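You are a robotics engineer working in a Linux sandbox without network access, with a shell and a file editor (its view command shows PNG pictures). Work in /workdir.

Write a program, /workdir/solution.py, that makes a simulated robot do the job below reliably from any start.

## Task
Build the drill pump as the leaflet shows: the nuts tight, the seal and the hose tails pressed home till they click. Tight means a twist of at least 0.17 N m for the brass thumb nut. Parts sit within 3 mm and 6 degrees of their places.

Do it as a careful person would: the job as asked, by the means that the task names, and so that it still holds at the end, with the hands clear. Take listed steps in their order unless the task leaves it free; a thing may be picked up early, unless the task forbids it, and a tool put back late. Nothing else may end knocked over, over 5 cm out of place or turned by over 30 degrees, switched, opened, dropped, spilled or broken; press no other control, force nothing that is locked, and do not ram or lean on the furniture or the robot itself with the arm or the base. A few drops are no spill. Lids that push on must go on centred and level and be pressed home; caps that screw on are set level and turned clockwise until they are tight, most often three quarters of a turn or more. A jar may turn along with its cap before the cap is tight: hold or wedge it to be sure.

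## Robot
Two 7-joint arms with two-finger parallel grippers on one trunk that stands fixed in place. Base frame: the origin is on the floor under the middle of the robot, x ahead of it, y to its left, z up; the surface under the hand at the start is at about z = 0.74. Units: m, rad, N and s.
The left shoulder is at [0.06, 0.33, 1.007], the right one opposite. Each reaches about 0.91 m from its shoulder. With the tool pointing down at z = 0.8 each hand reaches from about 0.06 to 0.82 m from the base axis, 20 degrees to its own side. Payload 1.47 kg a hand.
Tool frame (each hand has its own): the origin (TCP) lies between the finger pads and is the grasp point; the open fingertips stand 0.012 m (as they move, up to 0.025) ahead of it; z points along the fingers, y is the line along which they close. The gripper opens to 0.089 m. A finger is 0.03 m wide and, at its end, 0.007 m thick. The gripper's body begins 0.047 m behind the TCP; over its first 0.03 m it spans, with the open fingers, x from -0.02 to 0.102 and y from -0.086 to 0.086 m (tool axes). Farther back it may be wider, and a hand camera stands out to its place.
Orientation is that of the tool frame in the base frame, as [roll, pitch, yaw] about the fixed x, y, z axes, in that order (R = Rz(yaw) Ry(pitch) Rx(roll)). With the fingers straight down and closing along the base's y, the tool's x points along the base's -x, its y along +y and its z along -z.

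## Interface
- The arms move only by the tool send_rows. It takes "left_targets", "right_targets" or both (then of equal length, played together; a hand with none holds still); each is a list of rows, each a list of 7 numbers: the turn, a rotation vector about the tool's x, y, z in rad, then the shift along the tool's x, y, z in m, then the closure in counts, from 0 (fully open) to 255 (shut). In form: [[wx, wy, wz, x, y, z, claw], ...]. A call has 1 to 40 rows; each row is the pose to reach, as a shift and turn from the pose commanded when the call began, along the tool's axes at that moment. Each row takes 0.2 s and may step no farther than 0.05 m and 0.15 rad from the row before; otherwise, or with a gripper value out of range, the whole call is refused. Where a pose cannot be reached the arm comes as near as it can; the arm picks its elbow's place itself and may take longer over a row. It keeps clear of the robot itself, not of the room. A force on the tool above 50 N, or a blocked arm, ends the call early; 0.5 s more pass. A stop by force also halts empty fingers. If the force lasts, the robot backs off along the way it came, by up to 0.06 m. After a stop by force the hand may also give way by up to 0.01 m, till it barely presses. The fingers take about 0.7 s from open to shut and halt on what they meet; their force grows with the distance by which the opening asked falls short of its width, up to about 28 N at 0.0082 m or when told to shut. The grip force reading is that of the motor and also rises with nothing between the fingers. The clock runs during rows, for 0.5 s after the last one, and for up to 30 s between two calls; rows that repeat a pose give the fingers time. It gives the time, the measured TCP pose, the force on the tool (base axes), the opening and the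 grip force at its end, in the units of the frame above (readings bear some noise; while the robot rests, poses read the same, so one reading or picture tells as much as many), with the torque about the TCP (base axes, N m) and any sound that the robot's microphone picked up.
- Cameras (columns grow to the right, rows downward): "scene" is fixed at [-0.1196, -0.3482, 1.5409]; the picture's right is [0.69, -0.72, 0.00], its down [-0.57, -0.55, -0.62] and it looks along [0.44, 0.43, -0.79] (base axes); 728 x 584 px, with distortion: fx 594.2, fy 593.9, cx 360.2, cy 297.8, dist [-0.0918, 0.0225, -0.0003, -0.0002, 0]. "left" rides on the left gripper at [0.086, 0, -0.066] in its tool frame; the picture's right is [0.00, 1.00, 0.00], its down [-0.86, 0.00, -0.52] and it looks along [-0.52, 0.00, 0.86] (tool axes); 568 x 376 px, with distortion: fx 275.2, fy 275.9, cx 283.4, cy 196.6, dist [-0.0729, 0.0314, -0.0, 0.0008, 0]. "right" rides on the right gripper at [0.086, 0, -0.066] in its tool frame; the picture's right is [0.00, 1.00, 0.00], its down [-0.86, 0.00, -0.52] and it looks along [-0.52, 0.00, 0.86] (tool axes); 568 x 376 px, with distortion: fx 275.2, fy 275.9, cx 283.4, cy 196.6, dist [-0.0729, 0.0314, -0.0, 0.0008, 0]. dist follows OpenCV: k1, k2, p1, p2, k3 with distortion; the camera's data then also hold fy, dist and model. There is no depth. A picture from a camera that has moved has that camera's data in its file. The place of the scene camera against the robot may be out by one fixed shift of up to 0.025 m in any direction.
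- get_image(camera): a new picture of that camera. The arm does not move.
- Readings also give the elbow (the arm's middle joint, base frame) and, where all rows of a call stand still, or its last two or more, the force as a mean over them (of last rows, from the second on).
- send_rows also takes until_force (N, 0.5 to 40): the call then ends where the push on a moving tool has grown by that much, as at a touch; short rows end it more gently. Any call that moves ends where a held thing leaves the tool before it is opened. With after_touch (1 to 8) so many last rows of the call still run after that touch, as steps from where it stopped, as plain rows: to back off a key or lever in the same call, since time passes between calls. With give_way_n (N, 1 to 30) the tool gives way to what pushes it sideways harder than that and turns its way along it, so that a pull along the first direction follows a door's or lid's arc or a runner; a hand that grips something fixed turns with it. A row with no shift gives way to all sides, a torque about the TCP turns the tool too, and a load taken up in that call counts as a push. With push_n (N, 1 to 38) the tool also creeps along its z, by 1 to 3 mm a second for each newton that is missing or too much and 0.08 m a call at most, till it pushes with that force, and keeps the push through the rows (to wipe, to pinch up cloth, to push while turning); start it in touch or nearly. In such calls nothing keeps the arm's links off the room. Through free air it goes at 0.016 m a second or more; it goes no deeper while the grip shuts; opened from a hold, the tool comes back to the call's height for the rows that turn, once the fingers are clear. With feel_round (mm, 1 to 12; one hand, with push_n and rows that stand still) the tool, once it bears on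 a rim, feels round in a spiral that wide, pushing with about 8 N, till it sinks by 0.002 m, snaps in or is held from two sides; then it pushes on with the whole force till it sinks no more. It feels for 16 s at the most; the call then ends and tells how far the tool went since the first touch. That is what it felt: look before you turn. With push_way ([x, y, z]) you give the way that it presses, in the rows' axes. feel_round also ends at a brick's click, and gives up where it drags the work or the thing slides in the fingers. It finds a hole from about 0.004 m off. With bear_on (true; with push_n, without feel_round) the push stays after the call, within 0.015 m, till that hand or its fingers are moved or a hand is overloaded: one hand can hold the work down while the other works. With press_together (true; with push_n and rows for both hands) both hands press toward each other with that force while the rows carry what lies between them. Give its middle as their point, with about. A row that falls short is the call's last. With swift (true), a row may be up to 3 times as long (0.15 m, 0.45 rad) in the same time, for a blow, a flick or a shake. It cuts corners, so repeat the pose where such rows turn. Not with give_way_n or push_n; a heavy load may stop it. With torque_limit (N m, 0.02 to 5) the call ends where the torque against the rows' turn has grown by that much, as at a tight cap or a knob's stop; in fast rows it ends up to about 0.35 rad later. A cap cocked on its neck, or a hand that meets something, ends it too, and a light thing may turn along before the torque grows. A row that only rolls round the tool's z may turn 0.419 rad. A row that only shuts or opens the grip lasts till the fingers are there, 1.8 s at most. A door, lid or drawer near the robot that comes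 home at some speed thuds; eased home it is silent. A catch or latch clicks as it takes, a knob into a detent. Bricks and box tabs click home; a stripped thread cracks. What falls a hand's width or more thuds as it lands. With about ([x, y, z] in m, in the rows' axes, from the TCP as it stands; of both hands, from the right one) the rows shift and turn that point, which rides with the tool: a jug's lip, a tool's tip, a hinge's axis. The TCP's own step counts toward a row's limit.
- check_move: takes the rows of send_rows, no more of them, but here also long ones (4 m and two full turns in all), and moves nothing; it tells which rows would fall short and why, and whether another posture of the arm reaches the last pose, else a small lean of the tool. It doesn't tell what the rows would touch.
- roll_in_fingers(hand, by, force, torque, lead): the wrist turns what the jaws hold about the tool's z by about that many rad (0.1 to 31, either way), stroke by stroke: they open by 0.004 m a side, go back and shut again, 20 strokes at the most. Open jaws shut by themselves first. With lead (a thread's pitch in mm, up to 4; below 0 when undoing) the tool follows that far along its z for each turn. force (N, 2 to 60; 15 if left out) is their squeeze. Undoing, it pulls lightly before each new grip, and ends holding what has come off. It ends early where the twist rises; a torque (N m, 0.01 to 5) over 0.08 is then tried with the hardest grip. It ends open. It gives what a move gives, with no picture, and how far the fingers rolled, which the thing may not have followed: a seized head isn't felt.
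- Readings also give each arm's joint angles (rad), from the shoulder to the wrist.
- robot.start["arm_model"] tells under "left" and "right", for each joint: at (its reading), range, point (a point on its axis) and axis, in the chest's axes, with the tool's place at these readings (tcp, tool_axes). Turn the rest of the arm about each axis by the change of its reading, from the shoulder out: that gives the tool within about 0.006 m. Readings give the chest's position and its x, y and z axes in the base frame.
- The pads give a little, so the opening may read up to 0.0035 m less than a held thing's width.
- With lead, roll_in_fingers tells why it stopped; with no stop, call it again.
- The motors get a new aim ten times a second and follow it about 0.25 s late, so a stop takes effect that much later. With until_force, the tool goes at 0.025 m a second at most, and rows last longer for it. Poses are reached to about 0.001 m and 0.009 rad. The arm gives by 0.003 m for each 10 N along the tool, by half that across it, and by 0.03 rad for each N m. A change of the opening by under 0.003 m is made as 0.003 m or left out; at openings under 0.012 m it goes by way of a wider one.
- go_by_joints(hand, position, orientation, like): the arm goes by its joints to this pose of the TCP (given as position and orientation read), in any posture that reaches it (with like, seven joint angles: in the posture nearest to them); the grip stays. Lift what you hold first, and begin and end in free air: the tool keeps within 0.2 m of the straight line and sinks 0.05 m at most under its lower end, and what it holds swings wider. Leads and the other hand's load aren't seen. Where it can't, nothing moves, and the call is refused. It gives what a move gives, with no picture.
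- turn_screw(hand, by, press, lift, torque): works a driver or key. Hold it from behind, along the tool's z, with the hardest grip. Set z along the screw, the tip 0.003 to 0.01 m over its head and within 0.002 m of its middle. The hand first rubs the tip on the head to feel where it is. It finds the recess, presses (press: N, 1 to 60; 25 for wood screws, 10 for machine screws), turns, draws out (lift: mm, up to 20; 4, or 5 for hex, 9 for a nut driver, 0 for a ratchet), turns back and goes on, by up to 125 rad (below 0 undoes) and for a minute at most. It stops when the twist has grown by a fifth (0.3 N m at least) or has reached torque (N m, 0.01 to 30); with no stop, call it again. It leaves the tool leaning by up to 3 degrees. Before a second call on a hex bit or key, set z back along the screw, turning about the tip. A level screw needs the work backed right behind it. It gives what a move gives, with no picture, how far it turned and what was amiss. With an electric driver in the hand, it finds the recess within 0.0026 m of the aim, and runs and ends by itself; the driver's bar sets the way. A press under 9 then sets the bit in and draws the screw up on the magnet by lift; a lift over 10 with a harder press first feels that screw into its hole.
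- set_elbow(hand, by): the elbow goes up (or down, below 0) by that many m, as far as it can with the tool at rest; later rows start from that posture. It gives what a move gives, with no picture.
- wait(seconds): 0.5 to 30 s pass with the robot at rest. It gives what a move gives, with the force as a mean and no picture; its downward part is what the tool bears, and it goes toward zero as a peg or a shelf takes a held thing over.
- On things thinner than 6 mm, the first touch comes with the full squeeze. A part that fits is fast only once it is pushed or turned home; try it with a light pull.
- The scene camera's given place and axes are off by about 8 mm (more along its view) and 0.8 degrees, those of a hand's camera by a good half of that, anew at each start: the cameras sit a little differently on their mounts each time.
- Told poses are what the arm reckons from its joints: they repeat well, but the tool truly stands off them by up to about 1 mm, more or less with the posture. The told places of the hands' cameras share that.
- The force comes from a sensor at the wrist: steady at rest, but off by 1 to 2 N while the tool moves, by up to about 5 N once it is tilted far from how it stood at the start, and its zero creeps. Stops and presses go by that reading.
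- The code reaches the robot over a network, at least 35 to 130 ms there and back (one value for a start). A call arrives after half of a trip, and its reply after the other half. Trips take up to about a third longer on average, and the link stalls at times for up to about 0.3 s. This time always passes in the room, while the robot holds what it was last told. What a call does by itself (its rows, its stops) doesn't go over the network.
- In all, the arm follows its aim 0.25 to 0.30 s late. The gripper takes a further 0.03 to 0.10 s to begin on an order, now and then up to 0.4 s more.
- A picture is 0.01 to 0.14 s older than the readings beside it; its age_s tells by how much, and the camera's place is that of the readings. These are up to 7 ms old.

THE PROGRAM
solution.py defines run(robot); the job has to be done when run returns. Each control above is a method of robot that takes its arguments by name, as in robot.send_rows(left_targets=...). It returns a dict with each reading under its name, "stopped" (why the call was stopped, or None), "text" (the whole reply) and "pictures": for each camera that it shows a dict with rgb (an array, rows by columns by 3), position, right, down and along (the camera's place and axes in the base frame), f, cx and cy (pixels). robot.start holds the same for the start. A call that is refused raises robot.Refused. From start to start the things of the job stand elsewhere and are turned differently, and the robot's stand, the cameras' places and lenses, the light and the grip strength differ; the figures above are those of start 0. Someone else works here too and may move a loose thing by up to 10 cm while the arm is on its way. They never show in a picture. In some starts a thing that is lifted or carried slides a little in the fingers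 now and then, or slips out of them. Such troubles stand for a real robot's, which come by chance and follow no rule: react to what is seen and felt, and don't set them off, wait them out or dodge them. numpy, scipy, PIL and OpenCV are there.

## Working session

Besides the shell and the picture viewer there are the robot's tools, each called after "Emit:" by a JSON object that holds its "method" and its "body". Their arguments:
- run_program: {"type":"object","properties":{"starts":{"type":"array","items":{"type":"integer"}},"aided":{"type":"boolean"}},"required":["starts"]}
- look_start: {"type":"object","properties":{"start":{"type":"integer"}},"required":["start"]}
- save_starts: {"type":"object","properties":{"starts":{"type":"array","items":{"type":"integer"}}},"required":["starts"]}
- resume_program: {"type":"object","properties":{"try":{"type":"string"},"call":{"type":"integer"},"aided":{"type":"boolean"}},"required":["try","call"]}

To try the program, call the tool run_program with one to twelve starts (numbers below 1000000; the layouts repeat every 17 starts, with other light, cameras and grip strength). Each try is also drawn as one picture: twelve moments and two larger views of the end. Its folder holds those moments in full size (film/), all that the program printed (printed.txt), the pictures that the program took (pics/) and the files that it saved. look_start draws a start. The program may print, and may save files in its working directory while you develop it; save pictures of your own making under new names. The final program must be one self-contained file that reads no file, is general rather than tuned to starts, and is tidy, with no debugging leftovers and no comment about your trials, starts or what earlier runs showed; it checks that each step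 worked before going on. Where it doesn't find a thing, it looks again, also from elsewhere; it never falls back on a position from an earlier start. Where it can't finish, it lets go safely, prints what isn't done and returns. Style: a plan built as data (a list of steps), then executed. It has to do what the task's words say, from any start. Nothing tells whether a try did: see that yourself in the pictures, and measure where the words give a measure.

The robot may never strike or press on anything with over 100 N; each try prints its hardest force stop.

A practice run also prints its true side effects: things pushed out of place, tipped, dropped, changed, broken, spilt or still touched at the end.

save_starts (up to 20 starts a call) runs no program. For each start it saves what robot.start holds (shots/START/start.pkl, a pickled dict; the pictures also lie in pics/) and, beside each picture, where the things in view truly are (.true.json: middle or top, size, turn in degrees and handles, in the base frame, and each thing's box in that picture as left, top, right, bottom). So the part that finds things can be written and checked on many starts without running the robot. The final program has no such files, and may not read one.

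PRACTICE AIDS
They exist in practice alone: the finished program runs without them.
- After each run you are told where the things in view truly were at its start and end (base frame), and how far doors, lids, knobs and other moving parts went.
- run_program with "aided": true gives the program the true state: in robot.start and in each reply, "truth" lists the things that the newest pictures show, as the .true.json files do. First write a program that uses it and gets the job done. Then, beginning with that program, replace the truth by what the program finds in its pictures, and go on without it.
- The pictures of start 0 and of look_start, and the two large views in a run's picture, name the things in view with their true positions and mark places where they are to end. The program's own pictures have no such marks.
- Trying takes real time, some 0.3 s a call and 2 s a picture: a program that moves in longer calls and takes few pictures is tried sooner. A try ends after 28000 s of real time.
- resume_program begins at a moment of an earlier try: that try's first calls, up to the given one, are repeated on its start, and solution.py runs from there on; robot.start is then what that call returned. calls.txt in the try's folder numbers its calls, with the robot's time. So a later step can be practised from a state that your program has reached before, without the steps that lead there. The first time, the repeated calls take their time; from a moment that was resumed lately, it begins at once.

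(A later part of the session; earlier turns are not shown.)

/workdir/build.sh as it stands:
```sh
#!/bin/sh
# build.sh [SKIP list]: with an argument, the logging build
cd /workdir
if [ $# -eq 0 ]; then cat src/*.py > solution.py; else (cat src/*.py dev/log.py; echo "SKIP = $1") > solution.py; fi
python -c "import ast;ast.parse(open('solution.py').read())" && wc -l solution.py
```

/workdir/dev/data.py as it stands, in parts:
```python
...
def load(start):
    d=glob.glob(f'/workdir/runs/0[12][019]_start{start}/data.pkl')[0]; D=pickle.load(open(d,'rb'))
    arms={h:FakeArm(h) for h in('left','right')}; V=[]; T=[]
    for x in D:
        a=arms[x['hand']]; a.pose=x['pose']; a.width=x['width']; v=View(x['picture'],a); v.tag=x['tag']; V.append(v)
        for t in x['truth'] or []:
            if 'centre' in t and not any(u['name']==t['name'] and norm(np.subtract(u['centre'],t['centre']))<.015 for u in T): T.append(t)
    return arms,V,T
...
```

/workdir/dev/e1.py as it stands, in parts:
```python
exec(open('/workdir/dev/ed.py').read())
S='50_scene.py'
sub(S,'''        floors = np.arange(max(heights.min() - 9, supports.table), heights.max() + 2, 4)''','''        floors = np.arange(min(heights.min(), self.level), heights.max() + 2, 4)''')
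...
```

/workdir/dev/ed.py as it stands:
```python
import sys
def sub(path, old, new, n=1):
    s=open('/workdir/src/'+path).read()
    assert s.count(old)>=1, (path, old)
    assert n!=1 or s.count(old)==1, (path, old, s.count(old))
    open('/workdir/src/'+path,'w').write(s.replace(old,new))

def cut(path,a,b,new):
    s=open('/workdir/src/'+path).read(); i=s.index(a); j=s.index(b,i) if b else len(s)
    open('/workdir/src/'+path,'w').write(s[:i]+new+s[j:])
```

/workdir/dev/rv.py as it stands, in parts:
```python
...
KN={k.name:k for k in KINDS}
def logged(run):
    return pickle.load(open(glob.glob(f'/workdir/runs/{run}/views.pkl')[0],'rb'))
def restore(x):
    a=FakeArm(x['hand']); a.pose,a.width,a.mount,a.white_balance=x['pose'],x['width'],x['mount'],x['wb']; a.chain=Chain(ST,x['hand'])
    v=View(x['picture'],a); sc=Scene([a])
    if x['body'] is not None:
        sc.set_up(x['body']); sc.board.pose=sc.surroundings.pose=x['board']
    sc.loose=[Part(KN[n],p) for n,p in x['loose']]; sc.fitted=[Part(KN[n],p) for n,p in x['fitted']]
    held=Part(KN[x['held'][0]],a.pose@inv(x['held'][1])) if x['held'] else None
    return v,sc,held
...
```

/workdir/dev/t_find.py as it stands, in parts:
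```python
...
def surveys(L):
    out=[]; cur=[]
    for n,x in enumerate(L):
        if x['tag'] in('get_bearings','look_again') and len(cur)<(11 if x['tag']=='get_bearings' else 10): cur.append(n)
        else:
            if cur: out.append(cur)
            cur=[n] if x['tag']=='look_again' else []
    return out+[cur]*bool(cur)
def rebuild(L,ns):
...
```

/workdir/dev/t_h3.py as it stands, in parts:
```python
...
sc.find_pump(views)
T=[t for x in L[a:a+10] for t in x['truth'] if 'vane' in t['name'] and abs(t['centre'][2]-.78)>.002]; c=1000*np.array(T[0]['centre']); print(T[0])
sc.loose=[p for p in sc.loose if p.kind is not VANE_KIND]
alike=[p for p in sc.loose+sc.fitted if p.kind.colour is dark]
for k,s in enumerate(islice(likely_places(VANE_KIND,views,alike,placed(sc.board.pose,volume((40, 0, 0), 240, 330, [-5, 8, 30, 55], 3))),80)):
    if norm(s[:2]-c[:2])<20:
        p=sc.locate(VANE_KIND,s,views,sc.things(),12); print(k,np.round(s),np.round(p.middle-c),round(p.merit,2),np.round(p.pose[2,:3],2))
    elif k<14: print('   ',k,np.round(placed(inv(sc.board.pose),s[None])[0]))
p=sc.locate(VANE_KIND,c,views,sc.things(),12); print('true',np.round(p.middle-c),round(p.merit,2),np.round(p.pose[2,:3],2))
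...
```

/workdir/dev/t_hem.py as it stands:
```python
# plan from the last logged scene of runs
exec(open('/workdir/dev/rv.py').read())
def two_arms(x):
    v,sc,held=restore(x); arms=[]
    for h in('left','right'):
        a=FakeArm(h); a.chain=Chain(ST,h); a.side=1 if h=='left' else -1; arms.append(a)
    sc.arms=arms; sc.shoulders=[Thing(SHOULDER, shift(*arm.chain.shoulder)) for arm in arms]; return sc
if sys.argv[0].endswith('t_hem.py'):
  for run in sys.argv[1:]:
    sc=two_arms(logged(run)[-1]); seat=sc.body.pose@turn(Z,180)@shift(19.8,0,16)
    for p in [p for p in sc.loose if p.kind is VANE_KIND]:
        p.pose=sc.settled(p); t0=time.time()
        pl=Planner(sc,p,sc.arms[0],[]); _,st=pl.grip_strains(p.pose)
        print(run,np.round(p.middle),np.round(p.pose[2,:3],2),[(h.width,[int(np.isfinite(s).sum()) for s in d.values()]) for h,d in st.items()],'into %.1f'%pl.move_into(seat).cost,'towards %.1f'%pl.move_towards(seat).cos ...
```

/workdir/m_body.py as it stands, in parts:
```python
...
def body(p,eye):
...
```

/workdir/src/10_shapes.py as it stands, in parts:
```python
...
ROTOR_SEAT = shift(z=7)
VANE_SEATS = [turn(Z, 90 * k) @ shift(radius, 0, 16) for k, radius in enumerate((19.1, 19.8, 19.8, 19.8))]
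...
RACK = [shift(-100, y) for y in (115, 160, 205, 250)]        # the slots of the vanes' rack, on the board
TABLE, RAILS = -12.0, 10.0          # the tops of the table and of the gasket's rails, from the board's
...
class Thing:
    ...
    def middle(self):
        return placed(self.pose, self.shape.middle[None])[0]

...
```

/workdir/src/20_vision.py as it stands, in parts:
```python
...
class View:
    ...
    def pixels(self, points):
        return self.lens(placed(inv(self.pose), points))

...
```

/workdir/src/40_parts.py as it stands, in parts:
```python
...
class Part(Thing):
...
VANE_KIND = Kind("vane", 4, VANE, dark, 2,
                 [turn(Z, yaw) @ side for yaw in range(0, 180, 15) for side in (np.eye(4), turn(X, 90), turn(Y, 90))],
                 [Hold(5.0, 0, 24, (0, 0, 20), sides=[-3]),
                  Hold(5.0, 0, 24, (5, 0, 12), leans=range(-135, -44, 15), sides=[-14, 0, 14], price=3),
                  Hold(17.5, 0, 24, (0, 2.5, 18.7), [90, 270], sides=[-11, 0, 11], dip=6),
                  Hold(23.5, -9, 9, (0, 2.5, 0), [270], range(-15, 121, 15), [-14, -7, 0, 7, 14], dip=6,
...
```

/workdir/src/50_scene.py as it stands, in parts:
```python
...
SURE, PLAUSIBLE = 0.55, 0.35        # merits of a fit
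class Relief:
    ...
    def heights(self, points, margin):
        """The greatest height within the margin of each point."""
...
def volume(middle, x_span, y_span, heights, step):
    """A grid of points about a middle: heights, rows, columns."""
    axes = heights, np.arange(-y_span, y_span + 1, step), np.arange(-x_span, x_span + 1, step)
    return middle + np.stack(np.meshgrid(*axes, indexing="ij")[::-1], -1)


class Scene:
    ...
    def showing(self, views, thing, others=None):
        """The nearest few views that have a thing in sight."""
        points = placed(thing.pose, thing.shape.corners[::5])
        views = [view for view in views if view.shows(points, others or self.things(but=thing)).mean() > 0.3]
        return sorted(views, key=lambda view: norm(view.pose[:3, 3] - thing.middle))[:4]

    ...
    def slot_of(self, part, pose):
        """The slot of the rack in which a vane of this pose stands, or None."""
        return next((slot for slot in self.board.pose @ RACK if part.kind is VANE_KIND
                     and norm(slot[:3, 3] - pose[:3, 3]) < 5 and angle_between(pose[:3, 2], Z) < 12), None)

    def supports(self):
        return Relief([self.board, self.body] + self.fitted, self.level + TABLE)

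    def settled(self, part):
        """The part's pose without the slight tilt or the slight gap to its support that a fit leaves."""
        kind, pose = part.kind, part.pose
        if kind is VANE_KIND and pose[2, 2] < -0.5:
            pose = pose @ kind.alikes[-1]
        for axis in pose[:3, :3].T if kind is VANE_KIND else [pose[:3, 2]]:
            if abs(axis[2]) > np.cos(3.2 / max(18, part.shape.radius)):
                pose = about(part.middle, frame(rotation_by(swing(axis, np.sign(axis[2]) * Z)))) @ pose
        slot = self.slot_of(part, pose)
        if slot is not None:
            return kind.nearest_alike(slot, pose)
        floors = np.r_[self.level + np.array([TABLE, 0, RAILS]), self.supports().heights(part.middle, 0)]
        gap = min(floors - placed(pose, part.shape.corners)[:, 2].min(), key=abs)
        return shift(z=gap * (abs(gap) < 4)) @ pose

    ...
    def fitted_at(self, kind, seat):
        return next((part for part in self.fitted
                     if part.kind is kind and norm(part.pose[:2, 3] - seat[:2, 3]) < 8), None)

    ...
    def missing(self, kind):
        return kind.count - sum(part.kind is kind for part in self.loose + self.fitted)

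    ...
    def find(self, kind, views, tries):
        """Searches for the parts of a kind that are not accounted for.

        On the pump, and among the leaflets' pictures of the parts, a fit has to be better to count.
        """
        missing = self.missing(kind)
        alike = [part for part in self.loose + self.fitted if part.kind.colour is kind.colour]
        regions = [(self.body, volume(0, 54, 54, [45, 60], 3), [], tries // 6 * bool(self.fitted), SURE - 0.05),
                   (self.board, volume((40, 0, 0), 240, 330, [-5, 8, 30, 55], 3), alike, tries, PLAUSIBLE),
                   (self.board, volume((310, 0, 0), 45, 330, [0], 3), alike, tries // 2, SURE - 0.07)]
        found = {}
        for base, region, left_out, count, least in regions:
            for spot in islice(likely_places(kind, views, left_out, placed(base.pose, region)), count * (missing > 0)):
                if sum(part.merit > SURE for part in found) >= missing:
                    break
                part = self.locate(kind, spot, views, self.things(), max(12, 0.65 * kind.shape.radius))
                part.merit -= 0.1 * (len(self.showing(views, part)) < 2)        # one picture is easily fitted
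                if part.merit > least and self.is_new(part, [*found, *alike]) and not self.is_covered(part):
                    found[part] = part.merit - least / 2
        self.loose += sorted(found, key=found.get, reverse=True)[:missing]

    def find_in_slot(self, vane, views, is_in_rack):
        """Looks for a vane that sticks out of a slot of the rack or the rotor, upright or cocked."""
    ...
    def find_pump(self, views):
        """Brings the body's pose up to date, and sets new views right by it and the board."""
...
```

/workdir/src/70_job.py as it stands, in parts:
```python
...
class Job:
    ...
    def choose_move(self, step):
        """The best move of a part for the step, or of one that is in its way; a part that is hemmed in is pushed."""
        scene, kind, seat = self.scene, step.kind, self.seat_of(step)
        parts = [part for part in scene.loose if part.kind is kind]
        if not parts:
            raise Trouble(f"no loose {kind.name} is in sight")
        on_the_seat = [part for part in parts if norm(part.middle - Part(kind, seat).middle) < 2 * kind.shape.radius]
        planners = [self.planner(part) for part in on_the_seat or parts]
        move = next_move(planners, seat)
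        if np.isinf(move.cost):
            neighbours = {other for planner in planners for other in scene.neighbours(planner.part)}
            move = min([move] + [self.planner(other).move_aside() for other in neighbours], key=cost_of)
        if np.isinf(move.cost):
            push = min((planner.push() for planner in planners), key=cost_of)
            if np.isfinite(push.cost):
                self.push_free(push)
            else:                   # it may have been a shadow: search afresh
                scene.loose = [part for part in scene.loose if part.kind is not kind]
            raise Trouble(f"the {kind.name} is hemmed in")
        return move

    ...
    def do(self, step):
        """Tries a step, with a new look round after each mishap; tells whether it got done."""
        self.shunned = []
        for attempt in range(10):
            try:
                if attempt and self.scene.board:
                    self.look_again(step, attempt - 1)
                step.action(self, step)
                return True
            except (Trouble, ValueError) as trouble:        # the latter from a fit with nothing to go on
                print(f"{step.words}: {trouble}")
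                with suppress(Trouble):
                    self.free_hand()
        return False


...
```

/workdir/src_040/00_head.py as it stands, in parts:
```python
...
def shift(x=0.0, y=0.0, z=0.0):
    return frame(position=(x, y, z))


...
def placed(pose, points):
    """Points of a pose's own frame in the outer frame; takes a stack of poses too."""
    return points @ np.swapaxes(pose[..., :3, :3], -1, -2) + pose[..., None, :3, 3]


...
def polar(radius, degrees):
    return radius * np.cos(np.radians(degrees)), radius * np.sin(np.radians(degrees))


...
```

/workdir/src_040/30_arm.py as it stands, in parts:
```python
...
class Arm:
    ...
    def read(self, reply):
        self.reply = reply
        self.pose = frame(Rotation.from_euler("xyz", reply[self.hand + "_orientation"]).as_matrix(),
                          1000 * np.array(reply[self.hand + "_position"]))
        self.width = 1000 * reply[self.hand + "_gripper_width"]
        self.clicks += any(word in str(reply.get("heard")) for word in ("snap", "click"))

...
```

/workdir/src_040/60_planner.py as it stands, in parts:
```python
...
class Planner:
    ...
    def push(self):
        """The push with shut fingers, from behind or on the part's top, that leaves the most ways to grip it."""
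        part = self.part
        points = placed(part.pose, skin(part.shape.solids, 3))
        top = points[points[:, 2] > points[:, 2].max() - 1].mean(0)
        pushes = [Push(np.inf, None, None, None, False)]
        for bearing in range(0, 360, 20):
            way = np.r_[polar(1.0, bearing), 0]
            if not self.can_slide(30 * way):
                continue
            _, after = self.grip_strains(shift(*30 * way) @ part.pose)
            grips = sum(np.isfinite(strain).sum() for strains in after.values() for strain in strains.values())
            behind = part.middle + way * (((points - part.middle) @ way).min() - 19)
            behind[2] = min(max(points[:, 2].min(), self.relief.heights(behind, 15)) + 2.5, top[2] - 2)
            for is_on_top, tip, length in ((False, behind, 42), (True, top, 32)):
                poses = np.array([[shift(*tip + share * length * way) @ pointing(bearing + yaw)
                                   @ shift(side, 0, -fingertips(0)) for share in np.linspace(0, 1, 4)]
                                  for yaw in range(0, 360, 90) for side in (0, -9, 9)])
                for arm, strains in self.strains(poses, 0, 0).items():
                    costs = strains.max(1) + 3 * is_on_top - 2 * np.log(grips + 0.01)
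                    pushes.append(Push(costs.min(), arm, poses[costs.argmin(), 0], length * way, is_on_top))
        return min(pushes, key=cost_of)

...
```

View /workdir/v/a.png

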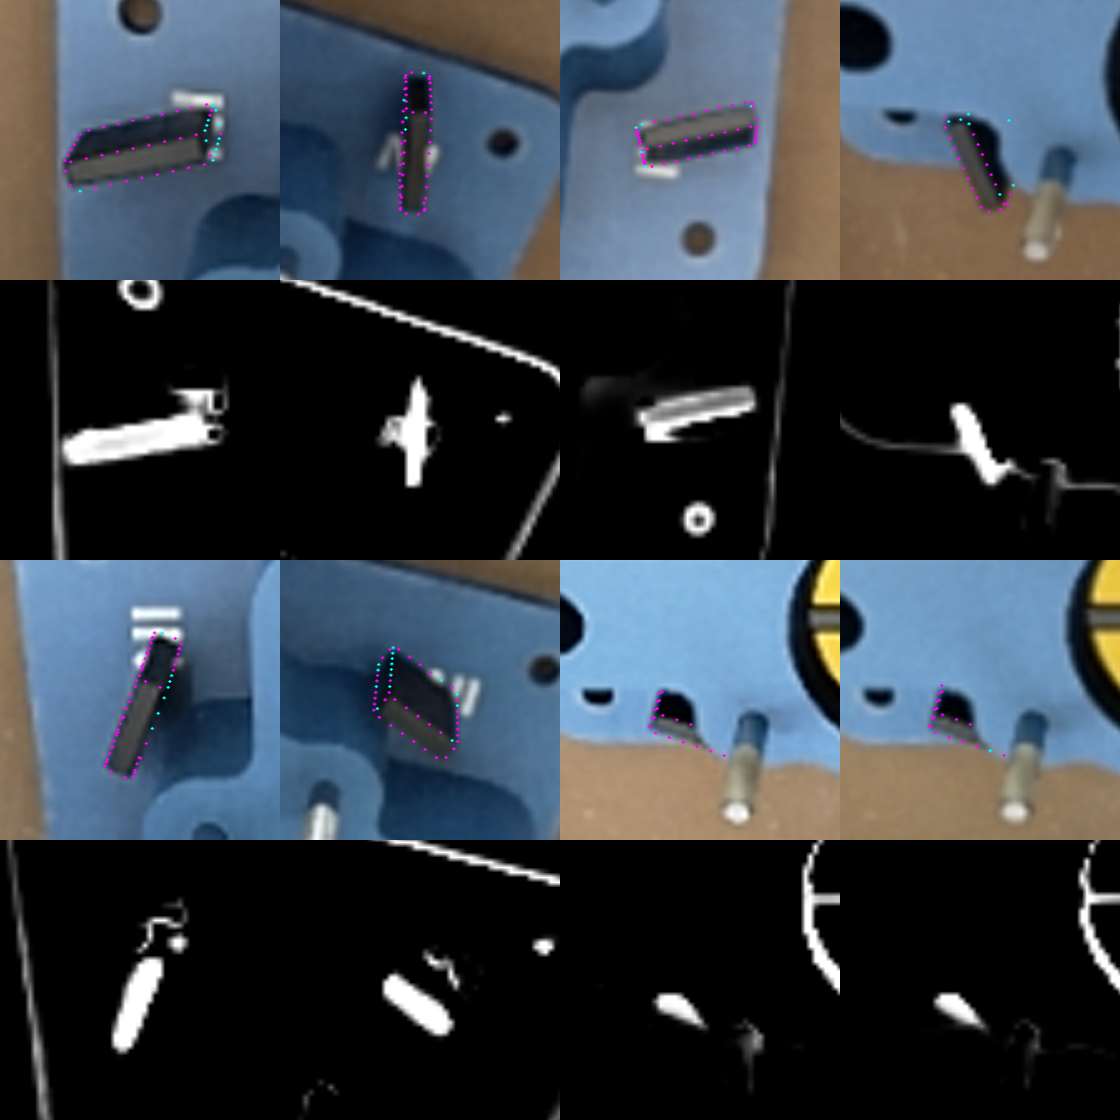

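```bash
cd /workdir && cat dev/t_find.py dev/t_find2.py dev/t_cand.py; python - <<'E'
exec(open('/workdir/dev/rv.py').read())
L=logged('042_start124')
for k in (85,86,88):
    v,sc,_=restore(L[k]); q=v.pixels(np.array([[394,39,767.]]))[0].round().astype(int)
    im=(v.image*v.arm.white_balance+4).round().astype(int)
    print(k,[tuple(im[q[1]+d,q[0]].tolist()) for d in range(-8,9,2)])
E
```

```text
# re-runs the logged surveys; prints parts that are misplaced
exec(open('/workdir/dev/rv.py').read())
def surveys(L):
    out=[]; cur=[]
    for n,x in enumerate(L):
        if x['tag'] in('get_bearings','look_again') and len(cur)<(11 if x['tag']=='get_bearings' else 10): cur.append(n)
        else:
            if cur: out.append(cur)
            cur=[n] if x['tag']=='look_again' else []
    return out+[cur]*bool(cur)
def rebuild(L,ns):
    last=L[min(ns[-1]+1,len(L)-1)]; arms={}
    for h in('left','right'):
        y=next((y for y in L[11:] if y['hand']==h),None)
        if y is None: return None
        a=arms[h]=FakeArm(h); a.mount,a.white_balance,a.chain=y['mount'],y['wb'],Chain(ST,h)
    V=[]; T=[]
    for n in ns:
        x=L[n]; a=arms[x['hand']]; a.pose,a.width=x['pose'],x['width']; V.append(View(x['picture'],a))
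        for t in x['truth']:
            if 'centre' in t and not any(u['name']==t['name'] and norm(np.subtract(u['centre'],t['centre']))<.015 for u in T): T.append(t)
    sc=Scene(list(arms.values())); sc.set_up(last['body']); sc.board.pose=sc.surroundings.pose=last['board']
    sc.fitted=[Part(KN[k],p) for k,p in last['fitted']]
    return sc,V,T
def report(sc,T):
    line=''
    for p in sc.loose:
        c=placed(p.pose,np.array([[0,0,p.shape.middle[2]]]))[0]; t=min((t for t in T if p.kind.name in t['name']),key=lambda t:norm(1000*np.array(t['centre'])-c),default=None)
        if t is None: line+=f' [{p.kind.name} untold]'; continue
        d=norm(1000*np.array(t['centre'])-c); tilt=angle_between(p.pose[:3,2],Z)
        if d>(10 if p.kind in(COVER_KIND,GASKET_KIND) else 4.5) or abs(tilt-t['tilt'])>10: line+=f" [{p.kind.name[-5:]} d{d:.0f} tilt{tilt:.0f}/{t['tilt']} m{p.merit:.2f}]"
    return line+''.join(' MISSING '+k.name for k in KINDS if sc.missing(k))
if sys.argv[0].endswith('t_find.py'):
  for run in sorted(sum((glob.glob('/workdir/runs/'+a+'*') for a in sys.argv[1:]),[])):
    L=logged(run.split('/')[-1])
    for ns in surveys(L)[:int(os.environ.get('N',3))]:
        r=rebuild(L,ns)
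        if r is None: continue
        sc,V,T=r; t0=time.time(); sc.find_pump(V); sc.take_stock(V,12)
        print(run[-11:],ns[0],report(sc,T),'%.0fs'%(time.time()-t0),flush=True)
# as t_find, but with the fitted parts known before the survey
exec(open('/workdir/dev/t_find.py').read().split("if sys.argv[0].endswith('t_find")[0])
part,parts=map(int,os.environ.get('P','0/1').split('/')); n=0
for run in sorted(sum((glob.glob('/workdir/runs/'+a+'*') for a in sys.argv[1:]),[]))[part::parts]:
    L=logged(run.split('/')[-1])
    for ns in surveys(L)[:int(os.environ.get('N',99))]:
        r=rebuild(L,ns)
        if r is None or len(ns)<8: continue
        sc,V,T=r; x=L[ns[0]]; sc.fitted=[Part(KN[k],p) for k,p in x["fitted"]]; sc.fitted[:1]=[Part(KN[k],p) for k,p in L[min(ns[-1]+1,len(L)-1)]["fitted"][:min(1,len(sc.fitted))]]; n_f=L[min(ns[-1]+1,len(L)-1)]["fitted"]; sc.fitted=[Part(KN[k],p) for k,p in n_f] if x["tag"]=="look_again" else []
        sc.loose=[Part(KN[k],p) for k,p in x['loose']]
        for p in sc.loose: p.merit=0.6
        t0=time.time(); sc.find_pump(V); sc.take_stock(V,12); n+=1; line=report(sc,T)
        if line: print(run[-8:],ns[0],x['step'][:18],line,'%.0fs'%(time.time()-t0),flush=True)
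print(n)
exec(open('/workdir/dev/t_find.py').read().split("if sys.argv[0].endswith('t_find")[0])
L=logged(sys.argv[1]); kind=KN[sys.argv[2]]
for n0 in sys.argv[3:]:
    ns=next(ns for ns in surveys(L) if ns[0]==int(n0)); sc,V,T=rebuild(L,ns)
    sc.fitted=[Part(KN[k],p) for k,p in L[ns[0]]['fitted']][:int(os.environ.get('F',99))]
    sc.loose=[Part(KN[k],p) for k,p in L[ns[0]]['loose'] if k!=kind.name]; sc.find_pump(V)
    print(n0,[(np.round(1000*np.array(t['centre'])).tolist(),t['tilt']) for t in T if kind.name in t['name']])
    alike=[p for p in sc.loose+sc.fitted if p.kind.colour is kind.colour]
    for spot in islice(likely_places(kind,V,alike,placed(sc.board.pose,volume((40,0,0),240,330,[-5,8,30,55],3))),int(os.environ.get('N',14))):
        p=sc.locate(kind,spot,V,sc.things(),max(12,0.65*kind.shape.radius))
        print('  ',spot.round().tolist(),'->',p.middle.round().tolist(),'tilt%.0f'%angle_between(p.pose[:3,2],Z),'m%.2f'%p.merit,len(sc.showing(V,p)))
85 [(104, 125, 165), (100, 117, 152), (44, 56, 79), (34, 42, 60), (36, 39, 52), (85, 82, 88), (91, 88, 93), (68, 72, 83), (74, 87, 116)]
86 [(44, 49, 61), (83, 80, 86), (80, 76, 82), (74, 72, 75), (62, 59, 64), (46, 46, 51), (38, 41, 48), (32, 38, 48), (29, 40, 55)]
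88 [(68, 94, 136), (66, 87, 124), (24, 35, 54), (12, 15, 23), (15, 17, 24), (17, 18, 22), (70, 68, 73), (59, 61, 74), (62, 78, 107)]
```

```bash
cd /workdir && python - <<'E'
exec(open('/workdir/dev/ed.py').read())
sub('50_scene.py','''        regions = [(self.body, volume(0, 54, 54, [45, 60], 3), [], tries // 6 * bool(self.fitted), SURE - 0.05),
''','''        regions = [(self.body, volume(0, 54, 54, [45, 60], 3), [], tries // 6 * bool(self.fitted), SURE - 0.05),
                   (self.body, volume(0, 66, 102, [10, 22], 3), alike, tries // 4 * bool(self.fitted), PLAUSIBLE),
''')
sub('50_scene.py','''                part.merit -= 0.1 * (len(self.showing(views, part)) < 2)        # one picture is easily fitted
''','''                part.merit -= 0.1 * (len(self.showing(views, part)) < 2)        # one picture is easily fitted
                if kind is VANE_KIND and (abs(placed(inv(self.board.pose), spot[None])[0, :2]) > (165, 290)).any():
                    part.merit -= 0.17          # a vane does not roll: off the board it is more likely a shadow
''')
sub('60_planner.py','''        for bearing in range(0, 360, 20):
            way = np.r_[polar(1.0, bearing), 0]
''','''        for bearing in range(0, 360, 20) if self.scene.slot_of(part, part.pose) is None else ():
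            way = np.r_[polar(1.0, bearing), 0]
''')
sub('70_job.py','''        on_the_seat = [part for part in parts if norm(part.middle - Part(kind, seat).middle) < 2 * kind.shape.radius]
''','''        on_the_seat = [part for part in parts if norm(part.middle - Part(kind, seat).middle) < kind.shape.radius + 38]
''')
sub('70_job.py','for attempt in range(10):','for attempt in range(13):')
E
cat > dev/t_h4.py <<'E'
# vanes after drops: finds them again in all logged surveys of the vane steps
exec(open('/workdir/dev/t_find.py').read().split("if sys.argv[0].endswith('t_find")[0])
part,parts=map(int,os.environ.get('P','0/1').split('/')); n=0
for run in sorted(sum((glob.glob('/workdir/runs/'+a+'*') for a in sys.argv[1:]),[]))[part::parts]:
    L=logged(run.split('/')[-1]); seen=set()
    for ns in surveys(L):
        x=L[ns[0]]
        if 'vane' not in x['step'] or len(ns)<8: continue
        sc,V,T=rebuild(L,ns); T=[t for t in T if 'vane' in t['name']]; key=str(sorted(t['centre'] for t in T if abs(t['centre'][2]-.78)>.002))
        if key in seen: continue
        seen.add(key)
        sc.loose=[Part(KN[k],p) for k,p in L[min(ns[-1]+1,len(L)-1)]['loose'] if k!='vane']
        t0=time.time(); sc.find_pump(V)
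        for slot in sc.board.pose @ RACK: sc.find_in_slot(Part(VANE_KIND, slot), V, is_in_rack=True)
        for seat in sc.fitted[0].pose @ inv(ROTOR_SEAT) @ VANE_SEATS:
            if not sc.fitted_at(VANE_KIND, seat): sc.find_in_slot(Part(VANE_KIND, shift(z=15) @ seat), V, is_in_rack=False)
        sc.find(VANE_KIND,V,12); n+=1; line=''
        for p in [p for p in sc.loose if p.kind is VANE_KIND]:
            d=min(norm(1000*np.array(t['centre'])-p.middle) for t in T)
            if d>4.5: line+=f' [d{d:.0f} m{p.merit:.2f} at {placed(inv(sc.body.pose),p.middle[None])[0].round().tolist()}]'
        if sc.missing(VANE_KIND): line+=' MISSING'
        if line: print(run[-12:],ns[0],x['step'][:13],line,[(placed(inv(sc.body.pose),1000*np.array([t['centre']]))[0].round().tolist(),t['tilt']) for t in T if abs(t['centre'][2]-.78)>.002 and all(norm(1000*np.array(t['centre'])-p.middle)>4.5 for p in sc.loose)],flush=True)
print(n)
E
export OMP_NUM_THREADS=1; (P=0/2 timeout 560 python dev/t_h4.py 042 > /tmp/a.txt 2>&1 &  P=1/2 timeout 560 python dev/t_h4.py 042 > /tmp/b.txt 2>&1; wait); cat /tmp/a.txt /tmp/b.txt
```

```text
042_start119 26 slide vane 1   [d79 m0.58 at [-23.0, -0.0, 31.0]] [([-28.0, 75.0, 7.0], 90)]
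042_start127 61 slide vane 3   [d31 m0.55 at [-23.0, 1.0, 34.0]] [([-137.0, -46.0, 2.0], 90)]
042_start127 122 slide vane 4   [d9 m0.60 at [3.0, 93.0, 2.0]] [([2.0, 97.0, 9.0], 90)]
26
042_start122 37 slide vane 2   [d42 m0.57 at [-23.0, -0.0, 34.0]] [([-124.0, 136.0, 10.0], 90)]
042_start126 26 slide vane 1   [d6 m0.50 at [-4.0, 25.0, 46.0]] [([-3.0, 21.0, 51.0], 18)]
042_start128 57 slide vane 3   [d33 m0.56 at [-23.0, -1.0, 34.0]] [([-91.0, 118.0, 1.0], 90)]
19
```

```bash
cd /workdir && for r in "119 26" "127 61" "122 37" "128 57"; do set -- $r; python - <<E
import pickle,numpy as np
L=pickle.load(open('/workdir/runs/042_start$1/views.pkl','rb')); x=L[$2+10]
print($1,[ (np.linalg.inv(x['body'])@p)[:3,3].round().tolist() for n,p in x['loose'] if n=='vane'])
E
done; grep -n "def is_covered" -A5 src/50_scene.py
```

```text
119 [[-135.0, 115.0, -0.0], [-135.0, 160.0, -0.0], [-135.0, 250.0, -0.0], [-11.0, 0.0, 31.0]]
127 [[-141.0, -57.0, 2.0], [312.0, 285.0, -2.0]]
122 [[-136.0, 249.0, -0.0], [40.0, 33.0, 8.0], [-126.0, 147.0, 11.0]]
128 [[-99.0, 127.0, 2.0], [325.0, -213.0, -9.0]]
207:    def is_covered(self, part):
208-        """Whether a part would lie under a loose one, as a shadow does."""
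209-        core = placed(part.pose, part.shape.core)
210-        return any(other.hides(part.middle + 500 * Z, core, 1).mean() > 0.2 for other in self.loose)
211-
212-    def locate(self, kind, spot, views, others, span):
```

```bash
cd /workdir && python - <<'E'
exec(open('/workdir/dev/ed.py').read())
sub('50_scene.py','''        """Whether a part would lie under a loose one, as a shadow does."""
        core = placed(part.pose, part.shape.core)
''','''        """Whether a part would lie under a loose one, as a shadow does, or a vane in the pump, as an empty slot."""
        core = placed(part.pose, part.shape.core)
        if part.kind is VANE_KIND and part.middle[2] < self.supports().heights(part.middle, 0):
            return True
''')
E
export OMP_NUM_THREADS=1; (P=0/2 timeout 560 python dev/t_h4.py 042 041 > /tmp/a.txt 2>&1 &  P=1/2 timeout 560 python dev/t_h4.py 042 041 > /tmp/b.txt 2>&1; wait); cat /tmp/a.txt /tmp/b.txt; awk 'length>120' src/*.py
```

```text
042_start119 26 slide vane 1   MISSING [([-28.0, 75.0, 7.0], 90)]
042_start119 40 slide vane 2   MISSING [([-28.0, 75.0, 7.0], 90)]
042_start119 53 slide vane 3   MISSING [([-28.0, 75.0, 7.0], 90)]
042_start127 122 slide vane 4   MISSING [([2.0, 97.0, 9.0], 90)]
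51
041_start114 69 slide vane 3   [d18 m0.46 at [-22.0, 1.0, 41.0]] [([-54.0, 107.0, 1.0], 90)]
042_start126 26 slide vane 1   [d6 m0.50 at [-4.0, 25.0, 46.0]] [([-3.0, 21.0, 51.0], 18)]
46
```

```bash
cd /workdir && sed -i "s/; c=1000\*np.array(T\[0\]\['centre'\]); print(T\[0\])/; T.sort(key=lambda t:norm(1000*np.array(t['centre'])-sc.body.middle)); c=1000*np.array(T[0]['centre']); print(T[0])/; s/placed(sc.board.pose,volume((40, 0, 0), 240, 330, \[-5, 8, 30, 55\], 3))),80)/placed(sc.body.pose,volume(0,66,102,[10,22],3))),12)/; s/inv(sc.board.pose),s/inv(sc.body.pose),s/" dev/t_h3.py; export OMP_NUM_THREADS=1; (python dev/t_h3.py 042_start119 26 v/a.png > /tmp/a.txt &  python dev/t_h3.py 042_start127 122 v/b.png > /tmp/b.txt; wait); cat /tmp/a.txt /tmp/b.txt | grep -v look_ag; python -c "
from PIL import Image
a,b=Image.open('v/a.png'),Image.open('v/b.png'); c=Image.new('RGB',(max(a.width,b.width),a.height+b.height)); c.paste(a,(0,0)); c.paste(b,(0,a.height)); c.save('v/a.png')"
```

```text
{'name': 'pump vane', 'centre': [0.397, 0.095, 0.76], 'size': [0.018, 0.005, 0.024], 'yaw': -19.0, 'tilt': 90, 'foot_top_z': [0.758, 0.763]}
0 [395.  95. 763.] [-1.  1. -3.] 0.73 [-0.21  0.98 -0.03]
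    1 [-0.  0. 10.]
    2 [-18. -15.  22.]
    3 [ 63. -63.  10.]
    4 [ 21. -24.  10.]
    5 [60.  0. 10.]
    6 [-45. -93.  10.]
    7 [-57.  -6.  10.]
    8 [-27.  30.  10.]
    9 [ 48. -93.  10.]
    10 [ 18. -93.  10.]
    11 [-18. -96.  10.]
true [-1.  1. -3.] 0.73 [-0.19  0.98 -0.02]
{'name': 'pump vane', 'centre': [0.528, 0.117, 0.761], 'size': [0.018, 0.005, 0.024], 'yaw': 91.0, 'tilt': 90, 'foot_top_z': [0.752, 0.77]}
0 [532. 116. 762.] [ 2. -3.  0.] 0.57 [ 0.78 -0.62 -0.13]
    1 [24. 45. 22.]
    2 [60. -3. 10.]
    3 [-21.  30.  22.]
    4 [27. 63. 22.]
    5 [ 27. -57.  10.]
    6 [-12. -96.  22.]
    7 [60. 15. 10.]
    8 [-51. -90.  10.]
    9 [-60.   6.  10.]
    10 [-12. -27.  10.]
    11 [ 48. -93.  10.]
true [ 2. -3.  1.] 0.59 [ 0.78 -0.6  -0.18]Traceback (most recent call last):
  File "/workdir/dev/t_h3.py", line 20, in <module>
    sheet(ims,len(near),sys.argv[3])
    ~~~~~^^^^^^^^^^^^^^^^^^^^^^^^^^^
  File "<string>", line 24, in sheet
ZeroDivisionError: integer modulo by zero
```

View /workdir/v/a.png

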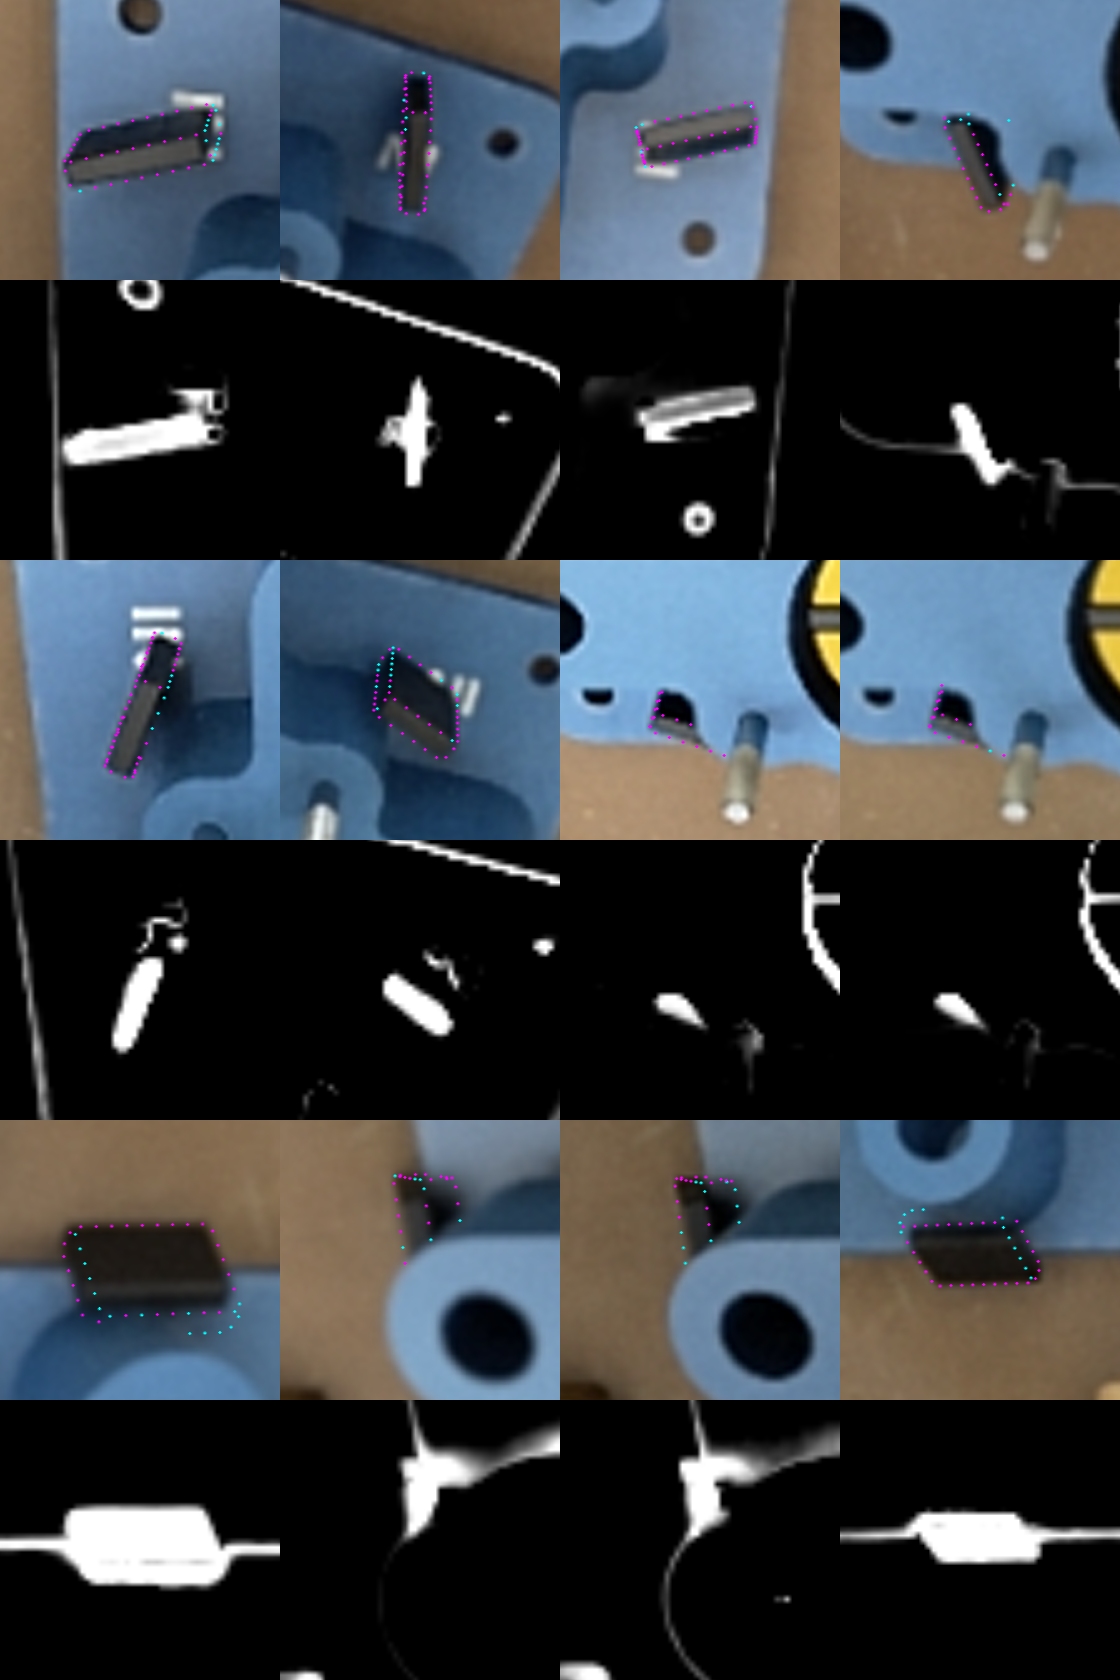

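```bash
cd /workdir && python - <<'E'
exec(open('/workdir/dev/ed.py').read())
sub('50_scene.py','''        floors = np.r_[self.level + np.array([TABLE, 0, RAILS]), self.supports().heights(part.middle, 0)]
        gap = min(floors - placed(pose, part.shape.corners)[:, 2].min(), key=abs)
''','''        support = self.supports().heights(part.middle, 0)
        gaps = np.r_[self.level + np.array([TABLE, 0, RAILS]), support] - placed(pose, part.shape.corners)[:, 2].min()
        gap = min(gaps[(part.middle[2] + gaps > support + 1.5) | (kind is not VANE_KIND)], key=abs)
''')
E
export OMP_NUM_THREADS=1; (P=0/2 timeout 560 python dev/t_h4.py 042 041 > /tmp/a.txt 2>&1 &  P=1/2 timeout 560 python dev/t_h4.py 042 041 > /tmp/b.txt 2>&1; wait); cat /tmp/a.txt /tmp/b.txt; awk 'length>120' src/*.py
```

```text
041_start114 69 slide vane 3   [d18 m0.46 at [-22.0, 1.0, 41.0]] [([-54.0, 107.0, 1.0], 90)]
042_start126 26 slide vane 1   [d6 m0.50 at [-4.0, 25.0, 46.0]] [([-3.0, 21.0, 51.0], 18)]
46
```

```bash
cd /workdir && ./build.sh "['DROPvane','gasket','cover','nut','seal','tail']"
```

```text
1946 solution.py
```

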